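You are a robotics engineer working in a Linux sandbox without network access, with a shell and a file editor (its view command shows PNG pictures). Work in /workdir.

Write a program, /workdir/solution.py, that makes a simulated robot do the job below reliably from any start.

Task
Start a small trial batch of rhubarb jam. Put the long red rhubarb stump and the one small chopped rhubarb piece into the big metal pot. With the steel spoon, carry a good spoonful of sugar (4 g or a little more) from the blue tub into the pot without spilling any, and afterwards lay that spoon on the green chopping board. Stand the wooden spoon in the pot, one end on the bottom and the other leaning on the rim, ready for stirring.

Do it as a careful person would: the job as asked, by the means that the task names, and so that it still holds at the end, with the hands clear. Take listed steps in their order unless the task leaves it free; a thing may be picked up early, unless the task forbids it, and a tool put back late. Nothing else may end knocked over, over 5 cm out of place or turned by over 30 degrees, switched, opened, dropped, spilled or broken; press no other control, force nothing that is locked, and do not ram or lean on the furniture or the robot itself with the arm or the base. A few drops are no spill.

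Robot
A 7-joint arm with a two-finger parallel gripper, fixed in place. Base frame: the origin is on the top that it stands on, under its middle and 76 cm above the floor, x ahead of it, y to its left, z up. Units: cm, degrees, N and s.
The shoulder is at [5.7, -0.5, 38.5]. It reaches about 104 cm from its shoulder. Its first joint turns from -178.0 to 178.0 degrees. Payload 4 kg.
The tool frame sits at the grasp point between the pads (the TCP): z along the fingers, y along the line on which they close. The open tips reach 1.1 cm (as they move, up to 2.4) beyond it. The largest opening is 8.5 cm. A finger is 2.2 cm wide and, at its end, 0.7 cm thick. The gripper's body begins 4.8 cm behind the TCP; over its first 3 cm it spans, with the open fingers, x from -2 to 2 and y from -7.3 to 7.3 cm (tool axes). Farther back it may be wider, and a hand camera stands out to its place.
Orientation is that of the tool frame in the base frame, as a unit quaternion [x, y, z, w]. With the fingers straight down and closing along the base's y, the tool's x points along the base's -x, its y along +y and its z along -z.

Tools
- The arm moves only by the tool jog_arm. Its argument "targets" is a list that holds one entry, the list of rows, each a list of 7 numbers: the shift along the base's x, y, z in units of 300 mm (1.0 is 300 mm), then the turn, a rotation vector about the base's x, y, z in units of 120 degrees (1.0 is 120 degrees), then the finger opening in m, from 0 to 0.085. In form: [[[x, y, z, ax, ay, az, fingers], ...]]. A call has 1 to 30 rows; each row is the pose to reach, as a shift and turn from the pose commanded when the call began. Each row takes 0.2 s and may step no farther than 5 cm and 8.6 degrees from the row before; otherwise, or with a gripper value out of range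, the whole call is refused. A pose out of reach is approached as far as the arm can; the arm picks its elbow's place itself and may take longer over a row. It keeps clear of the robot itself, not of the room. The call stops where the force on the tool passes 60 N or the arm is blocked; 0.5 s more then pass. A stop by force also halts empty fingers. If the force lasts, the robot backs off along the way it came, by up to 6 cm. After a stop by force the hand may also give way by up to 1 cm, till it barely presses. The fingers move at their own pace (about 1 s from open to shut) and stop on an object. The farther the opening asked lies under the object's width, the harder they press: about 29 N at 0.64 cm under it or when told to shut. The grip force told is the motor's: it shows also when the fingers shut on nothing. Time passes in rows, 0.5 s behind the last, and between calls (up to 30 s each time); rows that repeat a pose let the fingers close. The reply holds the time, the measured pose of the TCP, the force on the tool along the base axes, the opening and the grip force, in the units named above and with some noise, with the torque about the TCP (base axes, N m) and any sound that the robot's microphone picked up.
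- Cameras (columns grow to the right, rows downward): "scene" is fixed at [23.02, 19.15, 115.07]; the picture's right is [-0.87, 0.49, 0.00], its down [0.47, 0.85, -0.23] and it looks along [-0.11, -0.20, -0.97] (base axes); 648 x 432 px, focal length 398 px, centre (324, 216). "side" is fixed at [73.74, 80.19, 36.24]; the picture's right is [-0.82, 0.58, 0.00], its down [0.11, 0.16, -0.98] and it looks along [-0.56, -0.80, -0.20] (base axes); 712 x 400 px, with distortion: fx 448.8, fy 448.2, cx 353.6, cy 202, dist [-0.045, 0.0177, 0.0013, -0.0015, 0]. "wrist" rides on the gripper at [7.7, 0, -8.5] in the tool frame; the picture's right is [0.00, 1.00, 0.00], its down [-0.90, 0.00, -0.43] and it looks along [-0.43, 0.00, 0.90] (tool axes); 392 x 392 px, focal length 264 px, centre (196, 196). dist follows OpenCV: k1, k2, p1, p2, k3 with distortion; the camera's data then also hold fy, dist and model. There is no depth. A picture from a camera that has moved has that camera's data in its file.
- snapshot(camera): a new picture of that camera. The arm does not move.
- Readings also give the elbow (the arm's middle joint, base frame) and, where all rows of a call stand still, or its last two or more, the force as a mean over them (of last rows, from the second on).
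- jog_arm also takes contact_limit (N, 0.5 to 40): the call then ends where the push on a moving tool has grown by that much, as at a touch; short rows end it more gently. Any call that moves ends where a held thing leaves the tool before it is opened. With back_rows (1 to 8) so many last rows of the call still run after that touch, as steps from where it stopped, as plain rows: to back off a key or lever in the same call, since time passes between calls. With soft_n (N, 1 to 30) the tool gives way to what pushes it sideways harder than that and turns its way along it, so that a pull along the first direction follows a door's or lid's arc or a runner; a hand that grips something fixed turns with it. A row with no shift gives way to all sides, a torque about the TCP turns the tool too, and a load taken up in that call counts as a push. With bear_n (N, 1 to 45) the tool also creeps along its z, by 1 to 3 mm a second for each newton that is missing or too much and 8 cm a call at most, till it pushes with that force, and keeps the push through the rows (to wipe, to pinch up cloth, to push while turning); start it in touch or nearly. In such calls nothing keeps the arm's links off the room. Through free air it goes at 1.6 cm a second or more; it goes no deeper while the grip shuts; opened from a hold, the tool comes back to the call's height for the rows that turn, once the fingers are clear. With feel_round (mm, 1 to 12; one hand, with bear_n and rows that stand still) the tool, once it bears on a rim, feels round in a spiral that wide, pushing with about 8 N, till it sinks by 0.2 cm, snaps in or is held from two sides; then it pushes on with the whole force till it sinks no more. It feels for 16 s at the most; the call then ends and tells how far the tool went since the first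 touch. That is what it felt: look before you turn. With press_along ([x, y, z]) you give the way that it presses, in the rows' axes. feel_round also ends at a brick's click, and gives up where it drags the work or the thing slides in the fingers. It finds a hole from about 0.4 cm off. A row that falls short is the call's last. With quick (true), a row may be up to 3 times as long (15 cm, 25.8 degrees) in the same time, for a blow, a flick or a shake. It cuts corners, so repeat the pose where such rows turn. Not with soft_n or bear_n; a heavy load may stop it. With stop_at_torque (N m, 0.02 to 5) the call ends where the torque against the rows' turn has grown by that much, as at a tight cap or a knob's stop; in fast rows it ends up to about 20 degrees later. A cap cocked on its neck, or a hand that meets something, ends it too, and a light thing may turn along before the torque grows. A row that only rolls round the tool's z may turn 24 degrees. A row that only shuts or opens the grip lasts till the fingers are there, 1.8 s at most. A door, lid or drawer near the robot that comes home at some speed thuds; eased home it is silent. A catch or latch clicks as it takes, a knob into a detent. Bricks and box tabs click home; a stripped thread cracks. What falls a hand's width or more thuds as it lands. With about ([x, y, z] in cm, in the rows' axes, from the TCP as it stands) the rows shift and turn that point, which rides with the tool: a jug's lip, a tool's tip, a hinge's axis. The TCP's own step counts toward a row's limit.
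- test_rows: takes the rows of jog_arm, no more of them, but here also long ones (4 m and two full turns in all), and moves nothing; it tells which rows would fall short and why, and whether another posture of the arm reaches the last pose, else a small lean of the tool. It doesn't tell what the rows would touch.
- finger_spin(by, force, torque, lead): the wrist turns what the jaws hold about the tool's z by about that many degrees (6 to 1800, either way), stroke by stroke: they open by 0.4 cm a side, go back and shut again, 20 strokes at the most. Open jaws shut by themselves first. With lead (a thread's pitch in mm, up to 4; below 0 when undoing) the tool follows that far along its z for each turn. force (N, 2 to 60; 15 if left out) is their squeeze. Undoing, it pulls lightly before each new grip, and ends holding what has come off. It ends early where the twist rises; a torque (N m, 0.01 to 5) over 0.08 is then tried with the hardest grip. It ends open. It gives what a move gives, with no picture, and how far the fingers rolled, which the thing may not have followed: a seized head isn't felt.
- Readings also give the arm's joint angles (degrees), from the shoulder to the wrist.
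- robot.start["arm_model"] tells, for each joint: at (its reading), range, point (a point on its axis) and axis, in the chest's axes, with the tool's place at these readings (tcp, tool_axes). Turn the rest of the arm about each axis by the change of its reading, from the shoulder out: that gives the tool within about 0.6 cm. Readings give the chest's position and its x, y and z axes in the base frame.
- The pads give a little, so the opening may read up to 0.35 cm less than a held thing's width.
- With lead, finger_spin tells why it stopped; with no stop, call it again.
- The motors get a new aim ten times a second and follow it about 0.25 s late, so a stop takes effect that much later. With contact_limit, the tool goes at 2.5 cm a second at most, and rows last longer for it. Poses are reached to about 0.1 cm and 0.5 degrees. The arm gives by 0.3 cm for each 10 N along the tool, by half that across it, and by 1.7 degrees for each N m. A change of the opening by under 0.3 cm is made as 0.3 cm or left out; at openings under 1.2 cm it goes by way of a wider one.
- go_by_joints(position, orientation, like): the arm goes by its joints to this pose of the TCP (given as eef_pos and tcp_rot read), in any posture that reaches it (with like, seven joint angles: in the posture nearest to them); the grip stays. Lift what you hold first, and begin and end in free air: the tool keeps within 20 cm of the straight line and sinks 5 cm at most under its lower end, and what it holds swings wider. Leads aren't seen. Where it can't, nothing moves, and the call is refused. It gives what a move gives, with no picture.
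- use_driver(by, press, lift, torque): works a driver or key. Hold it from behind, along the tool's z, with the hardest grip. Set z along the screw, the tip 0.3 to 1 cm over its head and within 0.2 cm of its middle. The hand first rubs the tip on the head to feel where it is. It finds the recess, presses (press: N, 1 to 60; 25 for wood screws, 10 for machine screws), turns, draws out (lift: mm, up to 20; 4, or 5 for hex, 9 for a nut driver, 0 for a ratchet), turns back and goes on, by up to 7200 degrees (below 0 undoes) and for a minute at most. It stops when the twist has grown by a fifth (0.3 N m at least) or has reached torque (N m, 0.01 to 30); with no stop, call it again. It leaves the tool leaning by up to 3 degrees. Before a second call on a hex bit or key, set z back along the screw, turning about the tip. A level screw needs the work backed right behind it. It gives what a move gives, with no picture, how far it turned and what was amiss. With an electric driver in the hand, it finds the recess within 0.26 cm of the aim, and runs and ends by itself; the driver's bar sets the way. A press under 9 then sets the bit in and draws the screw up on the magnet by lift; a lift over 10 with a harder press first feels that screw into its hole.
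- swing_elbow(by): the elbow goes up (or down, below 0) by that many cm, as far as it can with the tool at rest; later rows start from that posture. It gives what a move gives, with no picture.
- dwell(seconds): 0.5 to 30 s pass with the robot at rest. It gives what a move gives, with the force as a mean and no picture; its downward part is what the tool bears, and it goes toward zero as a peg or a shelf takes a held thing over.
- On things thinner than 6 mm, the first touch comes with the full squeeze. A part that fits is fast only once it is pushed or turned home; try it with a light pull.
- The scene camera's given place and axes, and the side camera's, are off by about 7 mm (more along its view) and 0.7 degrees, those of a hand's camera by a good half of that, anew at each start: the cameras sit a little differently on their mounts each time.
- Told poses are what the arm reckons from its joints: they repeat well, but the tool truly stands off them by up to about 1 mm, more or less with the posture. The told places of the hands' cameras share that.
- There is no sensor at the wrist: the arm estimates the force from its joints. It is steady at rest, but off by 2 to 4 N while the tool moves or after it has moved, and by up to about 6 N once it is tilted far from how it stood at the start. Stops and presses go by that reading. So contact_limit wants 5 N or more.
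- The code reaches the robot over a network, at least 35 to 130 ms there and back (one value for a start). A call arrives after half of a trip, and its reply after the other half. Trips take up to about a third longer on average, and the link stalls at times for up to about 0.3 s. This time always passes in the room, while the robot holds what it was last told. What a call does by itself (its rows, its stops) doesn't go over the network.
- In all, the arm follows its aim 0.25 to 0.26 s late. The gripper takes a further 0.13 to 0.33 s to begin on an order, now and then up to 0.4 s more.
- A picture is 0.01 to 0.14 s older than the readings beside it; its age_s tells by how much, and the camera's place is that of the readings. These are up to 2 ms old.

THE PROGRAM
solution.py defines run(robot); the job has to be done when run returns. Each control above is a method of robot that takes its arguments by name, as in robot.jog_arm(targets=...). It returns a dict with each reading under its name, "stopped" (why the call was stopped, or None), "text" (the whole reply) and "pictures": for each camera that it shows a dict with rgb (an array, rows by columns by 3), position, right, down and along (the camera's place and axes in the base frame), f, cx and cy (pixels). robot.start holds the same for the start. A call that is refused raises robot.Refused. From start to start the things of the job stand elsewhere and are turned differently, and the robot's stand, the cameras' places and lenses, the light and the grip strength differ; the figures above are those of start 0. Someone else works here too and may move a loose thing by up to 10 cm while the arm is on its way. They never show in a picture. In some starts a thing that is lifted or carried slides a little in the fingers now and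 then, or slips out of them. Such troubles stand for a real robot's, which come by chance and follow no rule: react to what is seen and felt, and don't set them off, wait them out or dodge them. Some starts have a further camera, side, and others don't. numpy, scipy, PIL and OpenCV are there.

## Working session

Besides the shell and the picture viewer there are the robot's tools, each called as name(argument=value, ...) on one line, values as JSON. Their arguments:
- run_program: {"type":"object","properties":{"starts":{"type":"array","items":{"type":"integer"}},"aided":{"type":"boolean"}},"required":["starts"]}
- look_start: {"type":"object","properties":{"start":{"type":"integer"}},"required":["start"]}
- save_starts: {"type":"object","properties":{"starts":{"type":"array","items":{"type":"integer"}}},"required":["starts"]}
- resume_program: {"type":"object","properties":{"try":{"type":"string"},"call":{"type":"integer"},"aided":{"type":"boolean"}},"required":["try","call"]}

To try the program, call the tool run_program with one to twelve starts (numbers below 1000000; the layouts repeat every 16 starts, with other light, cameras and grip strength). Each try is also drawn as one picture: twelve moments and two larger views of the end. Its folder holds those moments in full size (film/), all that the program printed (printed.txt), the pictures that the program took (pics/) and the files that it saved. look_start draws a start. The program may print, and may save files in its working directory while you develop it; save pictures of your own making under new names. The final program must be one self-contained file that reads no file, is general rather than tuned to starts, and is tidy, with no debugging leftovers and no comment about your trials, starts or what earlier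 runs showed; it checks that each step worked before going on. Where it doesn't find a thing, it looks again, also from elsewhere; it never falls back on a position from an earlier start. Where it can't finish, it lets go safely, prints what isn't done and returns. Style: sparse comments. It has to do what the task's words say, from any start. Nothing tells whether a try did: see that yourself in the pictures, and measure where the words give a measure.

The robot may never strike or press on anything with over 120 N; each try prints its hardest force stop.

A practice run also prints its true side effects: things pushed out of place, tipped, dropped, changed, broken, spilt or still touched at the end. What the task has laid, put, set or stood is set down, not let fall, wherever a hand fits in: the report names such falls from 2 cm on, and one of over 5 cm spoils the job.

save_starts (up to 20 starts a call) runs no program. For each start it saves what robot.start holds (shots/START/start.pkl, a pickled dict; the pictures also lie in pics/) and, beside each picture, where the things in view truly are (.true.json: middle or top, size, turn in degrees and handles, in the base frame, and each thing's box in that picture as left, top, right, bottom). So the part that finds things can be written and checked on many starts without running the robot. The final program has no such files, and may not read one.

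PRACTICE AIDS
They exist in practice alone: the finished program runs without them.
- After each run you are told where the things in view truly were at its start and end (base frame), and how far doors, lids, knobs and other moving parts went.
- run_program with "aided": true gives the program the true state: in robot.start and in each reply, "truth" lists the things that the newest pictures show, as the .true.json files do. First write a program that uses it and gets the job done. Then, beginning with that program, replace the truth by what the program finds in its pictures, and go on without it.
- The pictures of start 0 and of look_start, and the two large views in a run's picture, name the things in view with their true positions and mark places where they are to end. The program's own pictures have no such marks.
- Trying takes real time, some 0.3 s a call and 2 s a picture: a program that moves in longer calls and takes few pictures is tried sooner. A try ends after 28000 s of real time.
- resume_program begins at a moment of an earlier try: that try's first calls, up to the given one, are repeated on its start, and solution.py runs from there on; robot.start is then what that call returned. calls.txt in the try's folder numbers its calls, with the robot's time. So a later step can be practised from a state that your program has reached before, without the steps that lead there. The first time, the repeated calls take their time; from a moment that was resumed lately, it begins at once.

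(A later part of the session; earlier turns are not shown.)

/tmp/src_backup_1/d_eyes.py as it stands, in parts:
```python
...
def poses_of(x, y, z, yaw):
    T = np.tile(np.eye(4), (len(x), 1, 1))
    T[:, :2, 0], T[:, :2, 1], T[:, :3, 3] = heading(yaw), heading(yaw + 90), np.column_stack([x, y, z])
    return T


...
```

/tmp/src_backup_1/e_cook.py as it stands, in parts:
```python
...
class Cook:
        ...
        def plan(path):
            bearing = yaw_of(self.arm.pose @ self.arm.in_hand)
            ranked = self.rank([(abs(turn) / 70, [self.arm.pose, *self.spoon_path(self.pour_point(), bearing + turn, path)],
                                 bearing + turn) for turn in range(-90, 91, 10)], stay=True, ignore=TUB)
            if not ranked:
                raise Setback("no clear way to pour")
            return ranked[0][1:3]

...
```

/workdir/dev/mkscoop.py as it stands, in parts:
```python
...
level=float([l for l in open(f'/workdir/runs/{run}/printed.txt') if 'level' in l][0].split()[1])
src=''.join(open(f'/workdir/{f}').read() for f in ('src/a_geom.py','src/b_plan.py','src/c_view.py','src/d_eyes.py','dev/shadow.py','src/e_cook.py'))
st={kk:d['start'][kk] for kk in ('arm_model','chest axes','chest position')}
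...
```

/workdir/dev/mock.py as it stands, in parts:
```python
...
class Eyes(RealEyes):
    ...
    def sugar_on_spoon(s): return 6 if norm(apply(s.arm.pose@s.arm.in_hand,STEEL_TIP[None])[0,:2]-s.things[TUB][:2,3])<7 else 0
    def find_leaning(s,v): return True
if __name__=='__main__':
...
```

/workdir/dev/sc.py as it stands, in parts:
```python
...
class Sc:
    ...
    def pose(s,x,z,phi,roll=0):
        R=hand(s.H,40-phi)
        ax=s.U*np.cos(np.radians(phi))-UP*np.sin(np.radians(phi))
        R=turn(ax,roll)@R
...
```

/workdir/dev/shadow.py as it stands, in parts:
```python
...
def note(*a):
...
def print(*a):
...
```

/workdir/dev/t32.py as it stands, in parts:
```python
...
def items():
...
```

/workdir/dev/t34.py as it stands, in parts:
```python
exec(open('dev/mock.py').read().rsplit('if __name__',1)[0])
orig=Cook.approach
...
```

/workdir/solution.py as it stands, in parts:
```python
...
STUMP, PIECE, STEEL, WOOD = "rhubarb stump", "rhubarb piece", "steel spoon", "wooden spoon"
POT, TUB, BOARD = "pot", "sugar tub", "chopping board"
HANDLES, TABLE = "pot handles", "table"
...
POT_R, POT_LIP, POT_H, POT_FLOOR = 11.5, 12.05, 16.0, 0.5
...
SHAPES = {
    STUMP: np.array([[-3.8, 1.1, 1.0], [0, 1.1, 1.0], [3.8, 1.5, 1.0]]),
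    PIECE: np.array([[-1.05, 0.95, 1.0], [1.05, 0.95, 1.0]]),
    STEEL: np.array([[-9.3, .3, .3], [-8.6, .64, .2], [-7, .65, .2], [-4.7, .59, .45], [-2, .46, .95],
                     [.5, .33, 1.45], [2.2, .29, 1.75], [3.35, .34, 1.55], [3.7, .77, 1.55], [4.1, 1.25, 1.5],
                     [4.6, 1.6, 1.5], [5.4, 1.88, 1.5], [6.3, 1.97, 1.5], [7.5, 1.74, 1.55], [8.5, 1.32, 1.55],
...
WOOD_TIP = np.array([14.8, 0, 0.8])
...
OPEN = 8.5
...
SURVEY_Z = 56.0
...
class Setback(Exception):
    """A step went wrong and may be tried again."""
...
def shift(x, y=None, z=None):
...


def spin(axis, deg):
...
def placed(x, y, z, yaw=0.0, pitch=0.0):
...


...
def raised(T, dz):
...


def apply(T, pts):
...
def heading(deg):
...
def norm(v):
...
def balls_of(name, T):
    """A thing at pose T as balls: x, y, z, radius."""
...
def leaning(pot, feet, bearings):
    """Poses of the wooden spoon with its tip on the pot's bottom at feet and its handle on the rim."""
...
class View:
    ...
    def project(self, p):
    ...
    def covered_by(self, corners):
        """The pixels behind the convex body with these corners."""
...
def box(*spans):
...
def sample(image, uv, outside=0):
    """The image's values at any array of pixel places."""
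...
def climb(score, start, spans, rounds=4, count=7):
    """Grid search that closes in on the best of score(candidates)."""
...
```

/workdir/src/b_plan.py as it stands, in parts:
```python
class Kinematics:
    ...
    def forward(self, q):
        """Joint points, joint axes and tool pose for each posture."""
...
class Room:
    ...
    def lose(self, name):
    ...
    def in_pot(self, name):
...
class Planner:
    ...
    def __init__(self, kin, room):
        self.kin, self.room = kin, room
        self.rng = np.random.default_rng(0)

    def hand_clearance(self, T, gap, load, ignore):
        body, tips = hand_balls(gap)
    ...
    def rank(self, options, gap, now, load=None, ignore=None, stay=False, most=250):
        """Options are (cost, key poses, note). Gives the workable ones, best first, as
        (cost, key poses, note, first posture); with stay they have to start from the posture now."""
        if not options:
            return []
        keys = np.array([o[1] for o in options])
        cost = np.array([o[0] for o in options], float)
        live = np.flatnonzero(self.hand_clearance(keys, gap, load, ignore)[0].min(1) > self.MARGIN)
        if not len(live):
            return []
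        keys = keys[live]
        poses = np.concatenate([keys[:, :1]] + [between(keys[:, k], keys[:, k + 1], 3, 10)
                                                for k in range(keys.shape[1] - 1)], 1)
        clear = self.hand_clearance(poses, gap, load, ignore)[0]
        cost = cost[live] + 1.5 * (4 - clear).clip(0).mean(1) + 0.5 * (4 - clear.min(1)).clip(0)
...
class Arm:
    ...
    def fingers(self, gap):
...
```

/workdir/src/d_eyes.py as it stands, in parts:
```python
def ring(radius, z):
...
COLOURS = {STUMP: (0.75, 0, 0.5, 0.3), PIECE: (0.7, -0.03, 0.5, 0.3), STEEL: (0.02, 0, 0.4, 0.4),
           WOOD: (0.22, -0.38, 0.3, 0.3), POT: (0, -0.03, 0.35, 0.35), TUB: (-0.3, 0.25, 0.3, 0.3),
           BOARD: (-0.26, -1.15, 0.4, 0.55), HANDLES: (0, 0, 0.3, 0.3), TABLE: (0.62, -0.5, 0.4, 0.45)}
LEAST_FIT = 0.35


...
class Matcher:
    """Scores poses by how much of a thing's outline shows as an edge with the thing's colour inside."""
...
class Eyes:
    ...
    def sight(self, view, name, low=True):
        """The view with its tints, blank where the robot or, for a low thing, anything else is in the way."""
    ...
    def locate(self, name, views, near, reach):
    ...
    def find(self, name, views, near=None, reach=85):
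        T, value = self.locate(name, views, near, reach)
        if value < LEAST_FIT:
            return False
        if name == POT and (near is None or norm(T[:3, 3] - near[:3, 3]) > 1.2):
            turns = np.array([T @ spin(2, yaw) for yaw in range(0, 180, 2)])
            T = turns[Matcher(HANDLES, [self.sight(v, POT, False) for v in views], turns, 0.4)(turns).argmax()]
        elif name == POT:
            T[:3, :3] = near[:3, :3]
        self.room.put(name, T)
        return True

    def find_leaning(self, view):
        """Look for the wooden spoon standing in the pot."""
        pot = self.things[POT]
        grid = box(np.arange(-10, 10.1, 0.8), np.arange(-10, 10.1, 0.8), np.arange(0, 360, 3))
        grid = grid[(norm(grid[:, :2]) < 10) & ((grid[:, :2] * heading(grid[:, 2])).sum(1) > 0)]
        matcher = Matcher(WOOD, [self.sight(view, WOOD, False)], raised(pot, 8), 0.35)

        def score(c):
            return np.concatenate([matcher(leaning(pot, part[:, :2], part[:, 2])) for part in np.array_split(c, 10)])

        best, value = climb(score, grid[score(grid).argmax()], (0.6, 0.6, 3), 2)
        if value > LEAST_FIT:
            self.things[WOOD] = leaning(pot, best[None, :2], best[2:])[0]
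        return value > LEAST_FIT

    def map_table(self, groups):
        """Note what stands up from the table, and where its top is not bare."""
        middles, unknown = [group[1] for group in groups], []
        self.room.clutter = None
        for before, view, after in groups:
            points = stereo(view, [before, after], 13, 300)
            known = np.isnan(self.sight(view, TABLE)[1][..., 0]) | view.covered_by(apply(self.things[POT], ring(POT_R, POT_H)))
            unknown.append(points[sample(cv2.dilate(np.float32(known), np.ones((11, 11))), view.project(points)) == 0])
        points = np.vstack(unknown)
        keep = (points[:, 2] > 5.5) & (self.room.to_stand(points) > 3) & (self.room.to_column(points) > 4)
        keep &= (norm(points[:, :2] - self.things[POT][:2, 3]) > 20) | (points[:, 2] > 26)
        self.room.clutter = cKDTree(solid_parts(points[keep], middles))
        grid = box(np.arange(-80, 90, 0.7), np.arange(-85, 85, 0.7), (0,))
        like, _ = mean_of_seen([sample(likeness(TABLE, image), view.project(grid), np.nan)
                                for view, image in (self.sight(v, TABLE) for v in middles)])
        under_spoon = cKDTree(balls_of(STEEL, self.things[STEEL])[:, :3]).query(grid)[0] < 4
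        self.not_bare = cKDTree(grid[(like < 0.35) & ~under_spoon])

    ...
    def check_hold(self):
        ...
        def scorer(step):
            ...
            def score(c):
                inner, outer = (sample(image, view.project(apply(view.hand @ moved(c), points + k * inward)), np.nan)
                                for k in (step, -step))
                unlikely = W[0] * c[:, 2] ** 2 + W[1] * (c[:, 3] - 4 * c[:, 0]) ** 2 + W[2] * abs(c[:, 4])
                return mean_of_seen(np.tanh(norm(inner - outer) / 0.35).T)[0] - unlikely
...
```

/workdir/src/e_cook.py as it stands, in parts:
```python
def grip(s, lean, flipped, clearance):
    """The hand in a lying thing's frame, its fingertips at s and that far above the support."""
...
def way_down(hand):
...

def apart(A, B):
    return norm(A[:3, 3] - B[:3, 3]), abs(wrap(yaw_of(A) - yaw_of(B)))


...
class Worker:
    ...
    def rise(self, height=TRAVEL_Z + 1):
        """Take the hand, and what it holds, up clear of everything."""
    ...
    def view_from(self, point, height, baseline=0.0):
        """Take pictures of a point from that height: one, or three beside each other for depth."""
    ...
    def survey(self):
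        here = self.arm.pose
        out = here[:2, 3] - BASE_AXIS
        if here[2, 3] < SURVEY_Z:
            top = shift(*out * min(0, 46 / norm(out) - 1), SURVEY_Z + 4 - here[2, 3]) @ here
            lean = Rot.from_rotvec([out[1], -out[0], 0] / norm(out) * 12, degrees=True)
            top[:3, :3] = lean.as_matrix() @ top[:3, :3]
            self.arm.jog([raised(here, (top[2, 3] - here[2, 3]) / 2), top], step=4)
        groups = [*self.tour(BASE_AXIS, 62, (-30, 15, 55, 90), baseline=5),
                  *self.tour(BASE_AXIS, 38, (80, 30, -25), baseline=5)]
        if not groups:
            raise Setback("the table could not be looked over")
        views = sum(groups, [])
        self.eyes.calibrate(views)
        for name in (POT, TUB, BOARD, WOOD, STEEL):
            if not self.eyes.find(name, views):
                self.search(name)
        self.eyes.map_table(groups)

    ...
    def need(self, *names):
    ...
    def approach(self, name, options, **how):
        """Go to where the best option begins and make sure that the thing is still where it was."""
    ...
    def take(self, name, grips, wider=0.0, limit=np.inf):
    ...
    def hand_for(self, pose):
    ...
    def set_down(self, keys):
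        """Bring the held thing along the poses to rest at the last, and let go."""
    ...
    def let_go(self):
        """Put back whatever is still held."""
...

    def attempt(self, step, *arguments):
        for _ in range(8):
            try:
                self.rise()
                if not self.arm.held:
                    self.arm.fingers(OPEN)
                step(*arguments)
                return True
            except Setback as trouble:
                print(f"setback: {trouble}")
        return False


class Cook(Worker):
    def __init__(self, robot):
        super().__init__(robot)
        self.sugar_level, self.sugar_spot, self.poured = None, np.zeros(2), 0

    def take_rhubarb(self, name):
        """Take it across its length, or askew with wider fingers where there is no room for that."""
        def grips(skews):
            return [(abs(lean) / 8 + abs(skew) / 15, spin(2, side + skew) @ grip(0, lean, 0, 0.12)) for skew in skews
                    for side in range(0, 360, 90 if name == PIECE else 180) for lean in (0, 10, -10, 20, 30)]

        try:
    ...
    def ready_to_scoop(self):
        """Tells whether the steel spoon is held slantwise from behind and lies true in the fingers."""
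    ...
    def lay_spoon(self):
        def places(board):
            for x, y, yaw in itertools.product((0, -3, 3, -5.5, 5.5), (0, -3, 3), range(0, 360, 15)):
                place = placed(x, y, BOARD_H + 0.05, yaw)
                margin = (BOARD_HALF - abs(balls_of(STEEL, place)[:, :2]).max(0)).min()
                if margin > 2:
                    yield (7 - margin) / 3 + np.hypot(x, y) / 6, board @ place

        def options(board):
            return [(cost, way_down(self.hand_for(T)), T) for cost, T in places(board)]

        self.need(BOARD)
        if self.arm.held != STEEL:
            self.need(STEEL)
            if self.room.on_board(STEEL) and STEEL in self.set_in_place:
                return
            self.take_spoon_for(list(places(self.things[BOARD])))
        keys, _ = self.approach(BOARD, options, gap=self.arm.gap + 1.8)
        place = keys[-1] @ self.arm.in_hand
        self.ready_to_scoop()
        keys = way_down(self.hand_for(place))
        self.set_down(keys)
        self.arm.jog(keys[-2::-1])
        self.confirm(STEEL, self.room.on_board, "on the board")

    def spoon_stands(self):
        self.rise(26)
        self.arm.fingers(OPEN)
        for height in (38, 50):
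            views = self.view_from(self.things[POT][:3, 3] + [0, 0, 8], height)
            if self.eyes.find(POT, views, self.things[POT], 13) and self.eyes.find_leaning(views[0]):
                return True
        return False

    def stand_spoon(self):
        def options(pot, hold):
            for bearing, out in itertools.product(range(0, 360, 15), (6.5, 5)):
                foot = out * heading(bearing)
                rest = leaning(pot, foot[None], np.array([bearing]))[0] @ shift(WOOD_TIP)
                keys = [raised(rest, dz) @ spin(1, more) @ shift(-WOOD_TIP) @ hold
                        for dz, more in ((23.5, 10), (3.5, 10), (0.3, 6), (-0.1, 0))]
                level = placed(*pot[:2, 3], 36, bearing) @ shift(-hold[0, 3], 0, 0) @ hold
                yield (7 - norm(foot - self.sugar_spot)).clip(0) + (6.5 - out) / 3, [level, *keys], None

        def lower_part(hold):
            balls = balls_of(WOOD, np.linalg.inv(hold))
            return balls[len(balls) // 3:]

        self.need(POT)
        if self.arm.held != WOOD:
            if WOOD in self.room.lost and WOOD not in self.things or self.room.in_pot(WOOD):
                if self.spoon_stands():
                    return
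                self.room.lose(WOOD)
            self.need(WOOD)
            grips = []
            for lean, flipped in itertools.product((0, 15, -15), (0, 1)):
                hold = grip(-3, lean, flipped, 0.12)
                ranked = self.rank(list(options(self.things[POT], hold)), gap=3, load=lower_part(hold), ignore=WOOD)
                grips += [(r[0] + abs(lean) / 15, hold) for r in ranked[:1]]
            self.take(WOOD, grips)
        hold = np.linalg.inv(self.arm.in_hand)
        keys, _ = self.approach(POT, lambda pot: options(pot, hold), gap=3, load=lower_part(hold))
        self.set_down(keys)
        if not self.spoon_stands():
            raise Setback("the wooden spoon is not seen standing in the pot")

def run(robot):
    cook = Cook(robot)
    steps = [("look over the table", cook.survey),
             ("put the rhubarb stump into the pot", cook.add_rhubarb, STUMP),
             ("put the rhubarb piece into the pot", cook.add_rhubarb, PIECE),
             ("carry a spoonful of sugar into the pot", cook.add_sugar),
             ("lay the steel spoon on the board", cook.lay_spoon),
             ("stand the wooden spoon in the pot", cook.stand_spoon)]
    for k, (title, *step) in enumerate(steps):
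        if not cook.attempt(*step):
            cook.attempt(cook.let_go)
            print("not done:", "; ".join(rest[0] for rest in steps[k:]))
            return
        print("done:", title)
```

```bash
cd /workdir && python - <<'EOF'
s=open('src/d_eyes.py').read()
s=s.replace("unlikely = W[0] * c[:, 2] ** 2 + W[1] * (c[:, 3] - 4 * c[:, 0]) ** 2 + W[2] * abs(c[:, 4])","unlikely = 0.5 * c[:, 2] ** 2 + 1.2e-3 * (c[:, 3] - 4 * c[:, 0]) ** 2 + 1e-3 * abs(c[:, 4])")
s=s.replace("LEAST_FIT = 0.35\n","LEAST_FIT = {name: 0.4 if name in SHAPES else 0.35 for name in COLOURS}\n")
s=s.replace("""        T, value = self.locate(name, views, near, reach)
        if value < LEAST_FIT:
""","""        if name == WOOD and self.room.in_pot(WOOD):
            return self.find_at_pot(views)
        T, value = self.locate(name, views, near, reach)
        if value < LEAST_FIT[name]:
""")
a=s.index('    def find_leaning'); b=s.index('    def map_table')
s=s[:a]+'''    def find_at_pot(self, views):
        """Look for the wooden spoon standing in the pot or lying across its rim, either way round."""
        pot = self.things[POT]
        grid = box(np.arange(-10, 10.1, 0.8), np.arange(-10, 10.1, 0.8), np.arange(0, 360, 3))
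        grid = grid[(norm(grid[:, :2]) < 10) & ((grid[:, :2] * heading(grid[:, 2])).sum(1) > 0)]
        matcher = Matcher(WOOD, [self.sight(view, WOOD, False) for view in views], raised(pot, 8), 0.35)

        def fit(standing, turn):
            def poses(c):
                across = poses_of(*(pot[:2, 3] + c[:, :2]).T, POT_H, c[:, 2])
                return (leaning(pot, c[:, :2], c[:, 2]) if standing else across) @ spin(2, turn)

            def score(c):
                return np.concatenate([matcher(poses(part)) for part in np.array_split(c, 10)])

            best, value = climb(score, grid[score(grid).argmax()], (0.6, 0.6, 3), 2)
            return poses(best[None])[0], value

        T, value = max((fit(standing, turn) for standing in (True, False) for turn in (0, 180)), key=lambda f: f[1])
        if value > LEAST_FIT[WOOD]:
            self.things[WOOD] = T
        return value > LEAST_FIT[WOOD]

'''+s[b:]
s=s.replace("""            known = np.isnan(self.sight(view, TABLE)[1][..., 0]) | view.covered_by(apply(self.things[POT], ring(POT_R, POT_H)))
            unknown.append(points[sample(cv2.dilate(np.float32(known), np.ones((11, 11))), view.project(points)) == 0])
""","""            known = view.covered_by(apply(self.things[POT], ring(POT_R, POT_H)))
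            known = np.float32(known | np.isnan(self.sight(view, TABLE)[1][..., 0]))
            unknown.append(points[sample(cv2.dilate(known, np.ones((11, 11))), view.project(points)) == 0])
""")
open('src/d_eyes.py','w').write(s)

s=open('src/b_plan.py').read()
s=s.replace("""        self.rng = np.random.default_rng(0)
""","""        self.rng = np.random.default_rng(0)
        self.whim = 0.0
""")
s=s.replace("cost = np.array([o[0] for o in options], float)","cost = np.array([o[0] for o in options]) + self.whim * self.rng.uniform(-1, 1, len(options))")
open('src/b_plan.py','w').write(s)

s=open('src/e_cook.py').read()
a=s.index('    def attempt'); b=s.index('class Cook')
s=s[:a]+'''    def attempt(self, step, *arguments):
        """Try a step several times; when a trouble comes back, choose other ways and look over the table anew."""
        troubles, repeats = [], 0
        for _ in range(10):
            try:
                self.planner.whim = min(repeats, 3)
                self.rise()
                afresh = repeats == 2 and not self.arm.grams
                if afresh:
                    self.let_go()
                if not self.arm.held:
                    self.arm.fingers(OPEN)
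                if afresh:
                    self.survey()
                step(*arguments)
                return True
            except Setback as trouble:
                print(f"setback: {trouble}")
                repeats = troubles.count(str(trouble))
                troubles.append(str(trouble))
        return False


'''+s[b:]
s=s.replace("        if here[2, 3] < SURVEY_Z:\n","        if here[2, 3] < SURVEY_Z and not self.room.clutter:\n")
s=s.replace("grip(0, lean, 0, 0.12)","grip(0, lean, 0, 0)")
s=s.replace("""        place = keys[-1] @ self.arm.in_hand
        self.ready_to_scoop()
        keys = way_down(self.hand_for(place))
""","")
s=s.replace("""        return [(cost, way_down(self.hand_for(T)), T) for cost, T in places(board)]""","""        return [(cost, way_down(self.hand_for(T)), None) for cost, T in places(board)]""")
a=s.index('    def spoon_stands'); b=s.index('def run(robot)')
s=s[:a]+'''    def spoon_stands(self):
        """Look at the pot for the wooden spoon; tells whether it stands there head down."""
        self.rise(26)
        self.arm.fingers(OPEN)
        for height in (38, 50):
            views = self.view_from(self.things[POT][:3, 3] + [0, 0, 8], height)
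            if self.eyes.find(POT, views, self.things[POT], 13) and self.eyes.find_at_pot(views):
                return self.things[WOOD][2, 0] < -0.4
        self.room.lose(WOOD)
        return False

    def ways_to_stand(self, pot, hold):
        for bearing, out in itertools.product(range(0, 360, 15), (6.5, 5)):
            foot = out * heading(bearing)
            rest = leaning(pot, foot[None], np.array([bearing]))[0] @ shift(WOOD_TIP)
            keys = [raised(rest, dz) @ spin(1, more) @ shift(-WOOD_TIP) @ hold
                    for dz, more in ((23.5, 10), (3.5, 10), (0.3, 6), (-0.1, 0))]
            level = placed(*pot[:2, 3], 36, bearing) @ shift(-hold[0, 3], 0, 0) @ hold
            yield (7 - norm(foot - self.sugar_spot)).clip(0) + (6.5 - out) / 3, [level, *keys], None

    def take_wooden_spoon(self):
        self.need(WOOD)
        grips = []
        for lean, flipped in itertools.product((0, 15, -15), (0, 1)):
            hold = grip(-3, lean, flipped, -0.7 if self.room.in_pot(WOOD) else 0.05)
            ranked = self.rank(list(self.ways_to_stand(self.things[POT], hold)), 3, head_of(hold), ignore=WOOD)
            grips += [(r[0] + abs(lean) / 15, hold) for r in ranked[:1]]
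        self.take(WOOD, grips)

    def stand_spoon(self):
        self.need(POT)
        if self.arm.held != WOOD:
            stands = (WOOD not in self.things or self.room.in_pot(WOOD)) and self.spoon_stands()
            if stands and WOOD in self.set_in_place:
                return
            try:
                self.take_wooden_spoon()
            except NoWay:
                if not stands:
                    raise
                return print("the wooden spoon fell into the pot and can't be reached to be set down properly")
        hold = np.linalg.inv(self.arm.in_hand)
        keys, _ = self.approach(POT, lambda pot: self.ways_to_stand(pot, hold), gap=3, load=head_of(hold))
        self.set_down(keys)
        if not self.spoon_stands():
            raise Setback("the wooden spoon is not seen standing in the pot")


'''+s[b:]
s=s.replace('''def apart(A, B):''','''def head_of(hold):
    """The wooden spoon as a load, without the end of the handle that is to touch the rim."""
    balls = balls_of(WOOD, np.linalg.inv(hold))
    return balls[len(balls) // 3:]


def apart(A, B):''')
open('src/e_cook.py','w').write(s)

s=open('dev/shadow.py').read()
s=s.replace("""    def find_leaning(self, view):
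        ok = super().find_leaning(view); view.entry""","""    def find_at_pot(self, views):
        ok = super().find_at_pot(views); view = views[0]; self.value = 0; view.entry""")
open('dev/shadow.py','w').write(s)
s=open('dev/mock.py').read()
s=s.replace("def find_leaning(s,v): return True","def find_at_pot(s,v): return True")
open('dev/mock.py','w').write(s)
EOF
cat > dev/inject.py <<'EOF'


import os, re
class Dropper:
    """Opens the fingers for a moment after a chosen time of carrying."""
    def __init__(s, robot):
        s.robot = robot; s.arm = None; s.carried = {}; s.clock = 0
        seed = int(abs(np.asarray(robot.start['pictures']['wrist']['rgb'], float).sum())) % 100000
        rng = np.random.default_rng(seed)
        s.plan = {n: [rng.uniform(a, b)] for n, (a, b) in DROPS.items()}
        note('drop plan', s.plan)
    def __getattr__(s, n): return getattr(s.robot, n)
    def due(s, span):
        h = s.arm.held if s.arm else None
        if not h or not s.plan.get(h) or s.arm.grams: return None
        t = s.carried.get(h, 0); s.carried[h] = t + span
        if t + span < s.plan[h][0]: return None
        return max(0, s.plan[h].pop(0) - t) / span
    def jog_arm(s, targets, **k):
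        rows = [list(r) for r in targets[0]]; share = None if k else s.due(0.2 * len(rows) + 0.5)
        if share is None: return s.robot.jog_arm(targets=targets, **k)
        i = min(int(share * len(rows)), len(rows) - 1); rows = rows[:26]; rows += [list(rows[-1]) for _ in range(4)]
        for r in rows[i:i + 4]: r[6] = (s.arm.gap + 1.0) / 100
        note('DROP', s.arm.held, 'in jog at', (s.arm.pose[:3, 3] + 30 * np.array(rows[min(i + 2, len(rows) - 1)][:3])).round(1))
        s.robot.jog_arm(targets=[rows]); return s.robot.jog_arm(targets=[[[0] * 7] * 3])
    def go_by_joints(s, position, orientation, like):
        share = s.due(1.5 + abs(like - s.arm.q).max() / 30)
        if share is None: return s.robot.go_by_joints(position=position, orientation=orientation, like=like)
        q = s.arm.q + share * (like - s.arm.q); T = s.arm.kin.forward(q)[2][0]
        s.robot.go_by_joints(position=T[:3, 3].tolist(), like=q.tolist(), orientation=Rot.from_matrix(T[:3, :3]).as_quat().tolist())
        note('DROP', s.arm.held, 'in travel at', T[:3, 3].round(1))
        v = s.arm.kin.forward(like)[2][0][:3, 3] - T[:3, 3]; v = v / max(norm(v), 1e-6) * 2 / 30
        s.robot.jog_arm(targets=[[[*(v * k).tolist(), 0, 0, 0, (s.arm.gap + 1.0) / 100] for k in (1, 2, 3)]])
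        s.robot.jog_arm(targets=[[[0] * 7] * 3])
        return s.robot.go_by_joints(position=position, orientation=orientation, like=like)
class Cook(Cook):
    def __init__(self, robot):
        d = Dropper(robot); super().__init__(d); d.arm = self.arm
    def attempt(self, step, *a):
        if not super().attempt(step, *a):
            print('FAILED', step.__name__, a); super().attempt(self.let_go)
        return True
EOF
cat > dev/build_inject.sh <<'EOF'
cd /workdir; cat src/[a-d]_*.py dev/shadow.py src/e_cook.py dev/inject.py > solution.py; echo "DROPS = $1" >> solution.py; python -c "import solution"
EOF
sh dev/build_inject.sh "{STUMP: (1.5, 9), PIECE: (1.5, 9), STEEL: (0.8, 12), WOOD: (2, 14)}"; OMP_NUM_THREADS=1 python dev/mock.py 0 4 | tail -12
```

```text
done: lay the steel spoon on the board
done: stand the wooden spoon in the pot
calls 118 sim s 339 cpu 15.6 worst clearance (1.1, 54) slack (13, 112, [-79.0, 54.0, -55.0, 87.0, -10.0, 104.0, 125.0])
== start 4 [22.9  1.4] -175
done: look over the table
done: put the rhubarb stump into the pot
done: put the rhubarb piece into the pot
about 6.0 g of sugar on the spoon
done: carry a spoonful of sugar into the pot
done: lay the steel spoon on the board
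done: stand the wooden spoon in the pot
calls 101 sim s 300 cpu 6.2 worst clearance (1.2, 51) slack (14, 25, [26.0, -23.0, 4.0, 86.0, 26.0, 103.0, -54.0])
```

run_program(starts=[58,59,60,61,62,63], aided=true)

```text
start 58: the program ran to its end; ended at 581 s after 251 calls; force stops 0; side effects: stalk end was dropped, not set down; piece was dropped, not set down; rhubarb stump was let fall 26 cm into its place; rhubarb piece was let fall 25 cm into its place; picture: runs/023_start58/film.png
truly, at the start (base frame, cm): rhubarb stump middle [40.0, 28.3, 1.7], turned -76.0 degrees; stock pot middle [33.0, -4.0, 8.0], turned -45.0 degrees; rhubarb piece middle [32.2, 34.3, 1.6], turned -55.0 degrees; spoon middle [6.2, 27.3, 0.9], turned 128.0 degrees; sugar tub middle [18.0, -20.0, 7.3], turned -90.0 degrees; chopping board middle [32.6, 37.9, 0.4], turned -89.0 degrees; wooden spoon middle [32.0, 18.0, 0.8], turned 0.0 degrees; pot top [33.0, -4.0, 0.5], turned -45.0 degrees
truly, at the end (base frame, cm): rhubarb stump middle [30.2, -5.3, 1.0], turned -83.0 degrees; stock pot middle [33.0, -4.0, 8.0], turned -45.0 degrees; rhubarb piece middle [34.3, -0.4, 1.3], turned -60.0 degrees; spoon middle [37.3, 38.1, 1.7], turned 92.0 degrees; sugar tub middle [18.0, -20.0, 7.3], turned -90.0 degrees; chopping board middle [32.8, 37.9, 0.4], turned -88.0 degrees; wooden spoon middle [30.0, -1.2, 10.5], turned -45.0 degrees; pot top [33.0, -4.0, 0.5], turned -45.0 degrees
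truly, parts that move: shutter button slides from 0 (shut) to 2 (open) mm: -0 at the start, -0 to -0 on the way, -0 at the end; bucket handle turns from 0 (shut) to 251 (open) degrees: -0 at the start, -0 to -0 on the way, -0 at the end
setback: the rhubarb stump slipped out of the fingers
setback: the rhubarb piece slipped out of the fingers
setback: the steel spoon slipped out of the fingers
setback: the steel spoon slipped out of the fingers
about 7.1 g of sugar on the spoon
setback: the wooden spoon slipped out of the fingers

start 59: the program ran to its end; ended at 503 s after 216 calls; force stops 0; side effects: stalk end was dropped, not set down; rhubarb stump was let fall 25 cm into its place; picture: runs/023_start59/film.png
truly, at the start (base frame, cm): rhubarb stump middle [40.0, 23.3, 1.7], turned -76.0 degrees; stock pot middle [33.0, -9.0, 8.0], turned -45.0 degrees; rhubarb piece middle [32.2, 29.3, 1.6], turned -55.0 degrees; spoon middle [5.3, 28.3, 0.9], turned -37.0 degrees; sugar tub middle [18.0, -25.0, 7.3], turned -90.0 degrees; chopping board middle [32.6, 32.9, 0.4], turned -89.0 degrees; wooden spoon middle [32.0, 13.0, 0.8], turned 0.0 degrees; pot top [33.0, -9.0, 0.5], turned -45.0 degrees
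truly, at the end (base frame, cm): rhubarb stump middle [28.5, -2.1, 1.6], turned 169.0 degrees; stock pot middle [33.0, -9.0, 8.0], turned -45.0 degrees; rhubarb piece middle [31.3, -6.8, 1.3], turned -121.0 degrees; spoon middle [37.5, 33.2, 1.7], turned 103.0 degrees; sugar tub middle [18.0, -25.0, 7.3], turned -90.0 degrees; chopping board middle [32.6, 32.9, 0.4], turned -89.0 degrees; wooden spoon middle [32.0, -5.1, 10.5], turned -75.0 degrees; pot top [33.0, -9.0, 0.5], turned -45.0 degrees
truly, parts that move: shutter button slides from 0 (shut) to 2 (open) mm: -0 at the start, -0 to -0 on the way, -0 at the end; bucket handle turns from 0 (shut) to 251 (open) degrees: -0 at the start, -0 to -0 on the way, -0 at the end
setback: the rhubarb stump slipped out of the fingers
the rhubarb stump fell into the pot and can't be reached to be set down properly
setback: the rhubarb piece slipped out of the fingers
setback: the steel spoon slipped out of the fingers
about 7.7 g of sugar on the spoon
setback: the wooden spoon slipped out of the fingers

start 60: the program ran to its end; ended at 780 s after 355 calls; force stops 1, the hardest at 69 N; side effects: dessert spoon was dropped, not set down; spoon was let fall 18 cm into its place; picture: runs/023_start60/film.png
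truly, at the start (base frame, cm): rhubarb stump middle [40.0, 28.3, 1.7], turned -76.0 degrees; stock pot middle [33.0, -4.0, 8.0], turned -45.0 degrees; rhubarb piece middle [32.2, 34.3, 1.6], turned -55.0 degrees; spoon middle [9.1, 33.7, 0.9], turned 163.0 degrees; sugar tub middle [18.0, -20.0, 7.3], turned -90.0 degrees; chopping board middle [32.6, 37.9, 0.4], turned -89.0 degrees; wooden spoon middle [32.0, 18.0, 0.8], turned 0.0 degrees; pot top [33.0, -4.0, 0.5], turned -45.0 degrees
truly, at the end (base frame, cm): rhubarb stump middle [30.3, -5.2, 1.1], turned -62.0 degrees; stock pot middle [33.0, -4.0, 8.0], turned -45.0 degrees; rhubarb piece middle [31.6, -1.3, 1.3], turned -140.0 degrees; spoon middle [33.5, -2.1, 1.4], turned 106.0 degrees; sugar tub middle [18.0, -20.0, 7.3], turned -90.0 degrees; chopping board middle [32.6, 37.8, 0.4], turned -89.0 degrees; wooden spoon middle [30.1, -0.7, 10.6], turned -44.0 degrees; pot top [33.0, -4.0, 0.5], turned -45.0 degrees
truly, parts that move: shutter button slides from 0 (shut) to 2 (open) mm: -0 at the start, -0 to -0 on the way, -0 at the end
setback: the rhubarb stump slipped out of the fingers
setback: the rhubarb piece slipped out of the fingers
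setback: the steel spoon slipped out of the fingers
setback: no clear way for the arm
setback: no clear way for the arm
setback: no clear way for the arm
setback: no clear way for the arm
setback: no clear way for the arm
setback: no clear way for the arm
setback: no clear way for the arm
setback: no clear way for the arm
setback: no clear way for the arm
FAILED add_sugar ()
setback: no clear way for the arm
setback: no clear way for the arm
setback: no clear way for the arm
setback: no clear way for the arm
setback: no clear way for the arm
setback: no clear way for the arm
setback: no clear way for the arm
setback: no clear way for the arm
setback: no clear way for the arm
setback: no clear way for the arm
FAILED lay_spoon ()
setback: the wooden spoon slipped out of the fingers

start 61: the program ran to its end; ended at 766 s after 371 calls; force stops 0; side effects: stalk end was dropped, not set down; rhubarb stump was let fall 26 cm into its place; picture: runs/023_start61/film.png
truly, at the start (base frame, cm): rhubarb stump middle [40.0, 28.3, 1.7], turned -76.0 degrees; stock pot middle [33.0, -4.0, 8.0], turned -45.0 degrees; rhubarb piece middle [32.2, 34.3, 1.6], turned -55.0 degrees; spoon middle [7.7, 35.7, 0.9], turned -128.0 degrees; sugar tub middle [18.0, -20.0, 7.3], turned -90.0 degrees; chopping board middle [32.6, 37.9, 0.4], turned -89.0 degrees; wooden spoon middle [32.0, 18.0, 0.8], turned 0.0 degrees; pot top [33.0, -4.0, 0.5], turned -45.0 degrees
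truly, at the end (base frame, cm): rhubarb stump middle [42.2, 5.8, 0.5], turned -31.0 degrees; stock pot middle [33.0, -4.0, 8.0], turned -45.0 degrees; rhubarb piece middle [17.9, 25.1, 0.9], turned 120.0 degrees; spoon middle [37.2, 37.6, 1.7], turned 91.0 degrees; sugar tub middle [18.0, -20.0, 7.3], turned -90.0 degrees; chopping board middle [32.6, 37.7, 0.4], turned -89.0 degrees; wooden spoon middle [32.6, 15.2, 0.8], turned -13.0 degrees; pot top [33.0, -4.0, 0.5], turned -45.0 degrees; rhubarb stalk middle [29.8, 63.7, 20.2], turned -90.0 degrees; rhubarb stalk middle [23.9, 63.9, 14.2], turned -85.0 degrees; rhubarb stalk middle [32.3, 71.1, 20.7], turned -71.0 degrees; rhubarb stalk middle [20.4, 65.2, 19.9], turned -140.0 degrees; rhubarb stalk middle [22.1, 67.8, 26.8], turned -81.0 degrees; rhubarb stalk middle [31.3, 72.0, 24.1], turned -28.0 degrees; rhubarb stalk middle [27.3, 68.6, 14.1], turned -122.0 degrees
truly, parts that move: shutter button slides from 0 (shut) to 2 (open) mm: -0 at the start, -0 to -0 on the way, -0 at the end; bucket handle turns from 0 (shut) to 251 (open) degrees: -0 at the start, -0 to -0 on the way, -0 at the end
setback: the rhubarb stump slipped out of the fingers
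setback: no clear way for the arm
setback: no clear way for the arm
setback: no clear way for the arm
setback: no clear way for the arm
setback: no clear way for the arm
setback: no clear way for the arm
setback: no clear way for the arm
setback: no clear way for the arm
setback: no clear way for the arm
FAILED add_rhubarb ('rhubarb stump',)
setback: the rhubarb piece slipped out of the fingers
setback: no clear way for the arm
setback: no clear way for the arm
setback: no clear way for the arm
setback: no clear way for the arm
setback: no clear way for the arm
setback: no clear way for the arm
setback: no clear way for the arm
setback: no clear way for the arm
setback: no clear way for the arm
FAILED add_rhubarb ('rhubarb piece',)
setback: the steel spoon slipped out of the fingers
about 8.2 g of sugar on the spoon
setback: the wooden spoon slipped out of the fingers
setback: no clear way for the arm
setback: no clear way for the arm
setback: no clear way for the arm
setback: no clear way for the arm
setback: no clear way for the arm
setback: no clear way for the arm
setback: no clear way for the arm
setback: no clear way for the arm
setback: no clear way for the arm
FAILED stand_spoon ()

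start 62: the program ran to its end; ended at 490 s after 229 calls; force stops 0; side effects: none; picture: runs/023_start62/film.png
truly, at the start (base frame, cm): rhubarb stump middle [40.0, 23.3, 1.7], turned -76.0 degrees; stock pot middle [33.0, -9.0, 8.0], turned -45.0 degrees; rhubarb piece middle [32.2, 29.3, 1.6], turned -55.0 degrees; spoon middle [5.0, 39.7, 0.9], turned 177.0 degrees; sugar tub middle [18.0, -25.0, 7.3], turned -90.0 degrees; chopping board middle [32.6, 32.9, 0.4], turned -89.0 degrees; wooden spoon middle [32.0, 13.0, 0.8], turned 0.0 degrees; pot top [33.0, -9.0, 0.5], turned -45.0 degrees; rhubarb stalk middle [29.8, 58.7, 20.2], turned -89.0 degrees; rhubarb stalk middle [22.0, 62.8, 26.8], turned -81.0 degrees; rhubarb stalk middle [20.4, 60.2, 19.9], turned -140.0 degrees; rhubarb stalk middle [31.3, 67.0, 24.1], turned -28.0 degrees; rhubarb stalk middle [23.9, 58.9, 14.2], turned -85.0 degrees; rhubarb stalk middle [32.3, 66.1, 20.7], turned -71.0 degrees; rhubarb stalk middle [26.1, 67.6, 23.6], turned -17.0 degrees; rhubarb stalk middle [17.3, 64.8, 19.9], turned 171.0 degrees
truly, at the end (base frame, cm): rhubarb stump middle [29.9, -8.5, 1.0], turned 36.0 degrees; stock pot middle [33.0, -9.0, 8.0], turned -45.0 degrees; rhubarb piece middle [33.5, -5.1, 1.3], turned -140.0 degrees; spoon middle [37.9, 33.4, 1.7], turned 92.0 degrees; sugar tub middle [18.0, -25.0, 7.3], turned -90.0 degrees; chopping board middle [32.9, 33.2, 0.4], turned -87.0 degrees; wooden spoon middle [32.3, -5.0, 10.5], turned -75.0 degrees
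truly, parts that move: shutter button slides from 0 (shut) to 2 (open) mm: -0 at the start, -0 to -0 on the way, -0 at the end; bucket handle turns from 0 (shut) to 251 (open) degrees: -0 at the start, -0 to -0 on the way, -0 at the end
setback: the rhubarb stump slipped out of the fingers
setback: the rhubarb piece slipped out of the fingers
setback: the steel spoon slipped out of the fingers
about 7.1 g of sugar on the spoon
setback: the wooden spoon slipped out of the fingers

start 63: the program ran to its end; ended at 1120 s after 525 calls; force stops 0; side effects: piece was dropped, not set down; rhubarb piece was let fall 15 cm into its place; picture: runs/023_start63/film.png
truly, at the start (base frame, cm): rhubarb stump middle [40.0, 18.3, 1.7], turned -76.0 degrees; stock pot middle [33.0, -14.0, 8.0], turned -45.0 degrees; rhubarb piece middle [32.2, 24.3, 1.6], turned -55.0 degrees; spoon middle [4.0, 31.1, 0.9], turned -33.0 degrees; sugar tub middle [18.0, -30.0, 7.3], turned -90.0 degrees; chopping board middle [32.6, 27.9, 0.4], turned -89.0 degrees; wooden spoon middle [32.0, 8.0, 0.8], turned 0.0 degrees; pot top [33.0, -14.0, 0.5], turned -45.0 degrees
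truly, at the end (base frame, cm): rhubarb stump middle [28.6, -14.2, 1.1], turned -142.0 degrees; stock pot middle [33.0, -14.0, 8.0], turned -45.0 degrees; rhubarb piece middle [31.2, 24.9, 1.9], turned 52.0 degrees; spoon middle [37.5, 28.4, 1.7], turned 93.0 degrees; sugar tub middle [18.0, -30.0, 7.3], turned -90.0 degrees; chopping board middle [32.9, 28.2, 0.4], turned -87.0 degrees; wooden spoon middle [31.9, -9.9, 10.6], turned -74.0 degrees
truly, parts that move: shutter button slides from 0 (shut) to 2 (open) mm: -0 at the start, -0 to -0 on the way, -0 at the end; bucket handle turns from 0 (shut) to 251 (open) degrees: -0 at the start, -0 to -0 on the way, -0 at the end
setback: the rhubarb stump slipped out of the fingers
setback: the rhubarb piece slipped out of the fingers
setback: the rhubarb piece is nowhere to be seen
setback: the rhubarb piece is nowhere to be seen
setback: the rhubarb piece is nowhere to be seen
setback: no clear way for the arm
setback: no clear way for the arm
setback: no clear way for the arm
setback: no clear way for the arm
setback: no clear way for the arm
setback: no clear way for the arm
FAILED add_rhubarb ('rhubarb piece',)
setback: the steel spoon slipped out of the fingers
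about 8.5 g of sugar on the spoon
setback: the wooden spoon slipped out of the fingers
```

```bash
cd /workdir; for r in 58 60 62 63; do echo == $r; grep -vE "^done|offset|hold|load|level|^    0/" runs/023_start$r/shadow.txt | awk '/steel spoon|sugar tub/{exit} {print}' | cut -c1-110 | head -30; done
```

```text
== 58
== 60
== 62
== 63
```

```bash
cd /workdir && cat > dev/show.sh <<'EOF'
# show.sh run from-regex to-regex
grep -vE "offset|^ +[0-9]/" /workdir/runs/$1/shadow.txt | awk -v a="$2" -v b="$3" '$0~a{on=1} on{print} on&&$0~b{exit}' | sed -E 's/ +/ /g; s/rhubarb //' | cut -c1-${4:-100}
EOF
for r in 58 60 62; do echo == $r; sh dev/show.sh 023_start$r DROP "done: put the rhubarb piece"; done
```

```text
== 58
DROP stump in travel at [39. 8.1 29.9]
setback: the stump slipped out of the fingers
 25/66 stump 0.63 dx -0.43 dy -0.26 dz 1.20 yaw -179.7 [30.19 85.53]
 26/69 stump 0.43 dx -0.40 dy -0.87 dz 1.20 yaw 177.5 [0.62 2.8 ]
 27/71 stump 0.60 dx -0.09 dy -0.78 dz 1.20 yaw 178.2 [0.33 0.72]
 28/78 pot 0.49 dx -0.49 dy 0.21 dz 0.00 yaw 1.0 [0.99 0. ]
 29/84 stump 0.69 dx -0.78 dy -0.96 dz 1.30 yaw 179.6 [0.82 3.66]
done: put the stump into the pot
 30/87 piece 0.75 dx 0.12 dy -0.07 dz 0.00 yaw 0.4 [0.73 0. ]
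 31/89 piece 0.74 dx -0.17 dy -0.13 dz 0.00 yaw -0.6 [0.3 1.02]
DROP piece in travel at [36. 6.4 31.2]
setback: the piece slipped out of the fingers
 32/98 piece 0.25 NOT FOUND 
 33/100 piece 0.22 NOT FOUND 
 34/102 piece 0.76 dx 0.38 dy 0.17 dz 0.00 yaw -1.8 [30.27 17.59]
 35/105 piece 0.70 dx 0.06 dy -0.01 dz 0.00 yaw -1.8 [0.37 0. ]
 36/107 piece 0.52 dx -0.36 dy -0.06 dz 0.00 yaw -1.8 [0.43 0. ]
 37/113 pot 0.49 dx 0.18 dy -0.00 dz 0.00 yaw 1.0 [0.71 0. ]
 38/119 piece 0.78 dx 0.23 dy 0.08 dz 0.00 yaw -0.0 [0.59 0.17]
done: put the piece into the pot
== 60
DROP stump in travel at [39.9 4.5 29.9]
setback: the stump slipped out of the fingers
 25/67 stump 0.67 dx -0.83 dy -0.39 dz 1.20 yaw 177.6 [ 30.99 117.71]
 26/70 stump 0.51 dx -0.16 dy -0.25 dz 1.20 yaw -172.5 [0.68 9.86]
 27/72 stump 0.47 dx -0.31 dy -0.94 dz 1.20 yaw 175.2 [ 0.71 12.27]
 28/74 stump 0.56 dx -0.30 dy -0.94 dz 1.20 yaw 174.6 [0.01 0.62]
 29/76 stump 0.53 dx -0.56 dy -1.02 dz 1.20 yaw 174.3 [0.27 0.35]
 30/82 pot 0.52 dx 0.23 dy -0.23 dz 0.00 yaw -1.0 [0.33 0. ]
 31/88 stump 0.52 dx -0.08 dy -0.95 dz 1.20 yaw 177.9 [2.33 4.09]
done: put the stump into the pot
 32/91 piece 0.76 dx 0.12 dy -0.16 dz 0.00 yaw -0.2 [0.51 1.58]
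 33/93 piece 0.74 dx -0.13 dy 0.01 dz 0.00 yaw 1.4 [0.3 1.63]
DROP piece in travel at [36.4 25.7 24.9]
setback: the piece slipped out of the fingers
 34/101 piece 0.71 dx 0.25 dy -0.12 dz 0.00 yaw -3.3 [27. 26.64]
 35/103 piece 0.67 dx 0.17 dy -0.04 dz 0.00 yaw -2.8 [0.11 0.44]
 36/105 piece 0.68 dx -0.05 dy 0.05 dz 0.00 yaw 0.1 [0.24 2.89]
 37/112 pot 0.66 dx -0.08 dy -0.04 dz 0.00 yaw -1.0 [0.35 0. ]
 38/118 piece 0.64 dx 0.08 dy -0.20 dz 0.00 yaw -0.4 [0.43 0.35]
done: put the piece into the pot
== 62
DROP stump in travel at [40.8 5.7 27.9]
setback: the stump slipped out of the fingers
 25/65 stump 0.51 dx 0.24 dy -0.83 dz 1.30 yaw 177.4 [26.32 81.39]
 26/68 stump 0.54 dx -0.34 dy -0.97 dz 1.30 yaw 176.4 [0.6 0.92]
 27/70 stump 0.56 dx -0.76 dy -0.80 dz 1.30 yaw 177.4 [0.45 0.92]
 28/76 pot 0.54 dx 0.19 dy 0.19 dz 0.00 yaw -1.0 [0.23 0. ]
 29/82 stump 0.58 dx -0.37 dy -1.05 dz 1.20 yaw 178.5 [0.78 6.17]
done: put the stump into the pot
 30/85 piece 0.79 dx 0.08 dy -0.07 dz 0.00 yaw -0.6 [0.26 0.56]
 31/87 piece 0.75 dx -0.05 dy -0.10 dz 0.00 yaw -0.5 [0.13 0.12]
DROP piece in travel at [34.1 26.2 22.7]
setback: the piece slipped out of the fingers
 32/95 piece 0.55 dx 0.07 dy 0.05 dz 0.00 yaw 1.2 [27.43 32.75]
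 33/97 piece 0.59 dx 0.10 dy 0.11 dz 0.00 yaw -0.9 [0.07 2.16]
 34/99 piece 0.63 dx -0.09 dy 0.06 dz 0.00 yaw -0.9 [0.2 0. ]
 35/106 pot 0.54 dx 0.08 dy -0.02 dz 0.00 yaw -1.0 [0.24 0. ]
 36/112 piece 0.59 dx -0.02 dy 0.01 dz 0.00 yaw -0.0 [0.14 0.18]
done: put the piece into the pot
```

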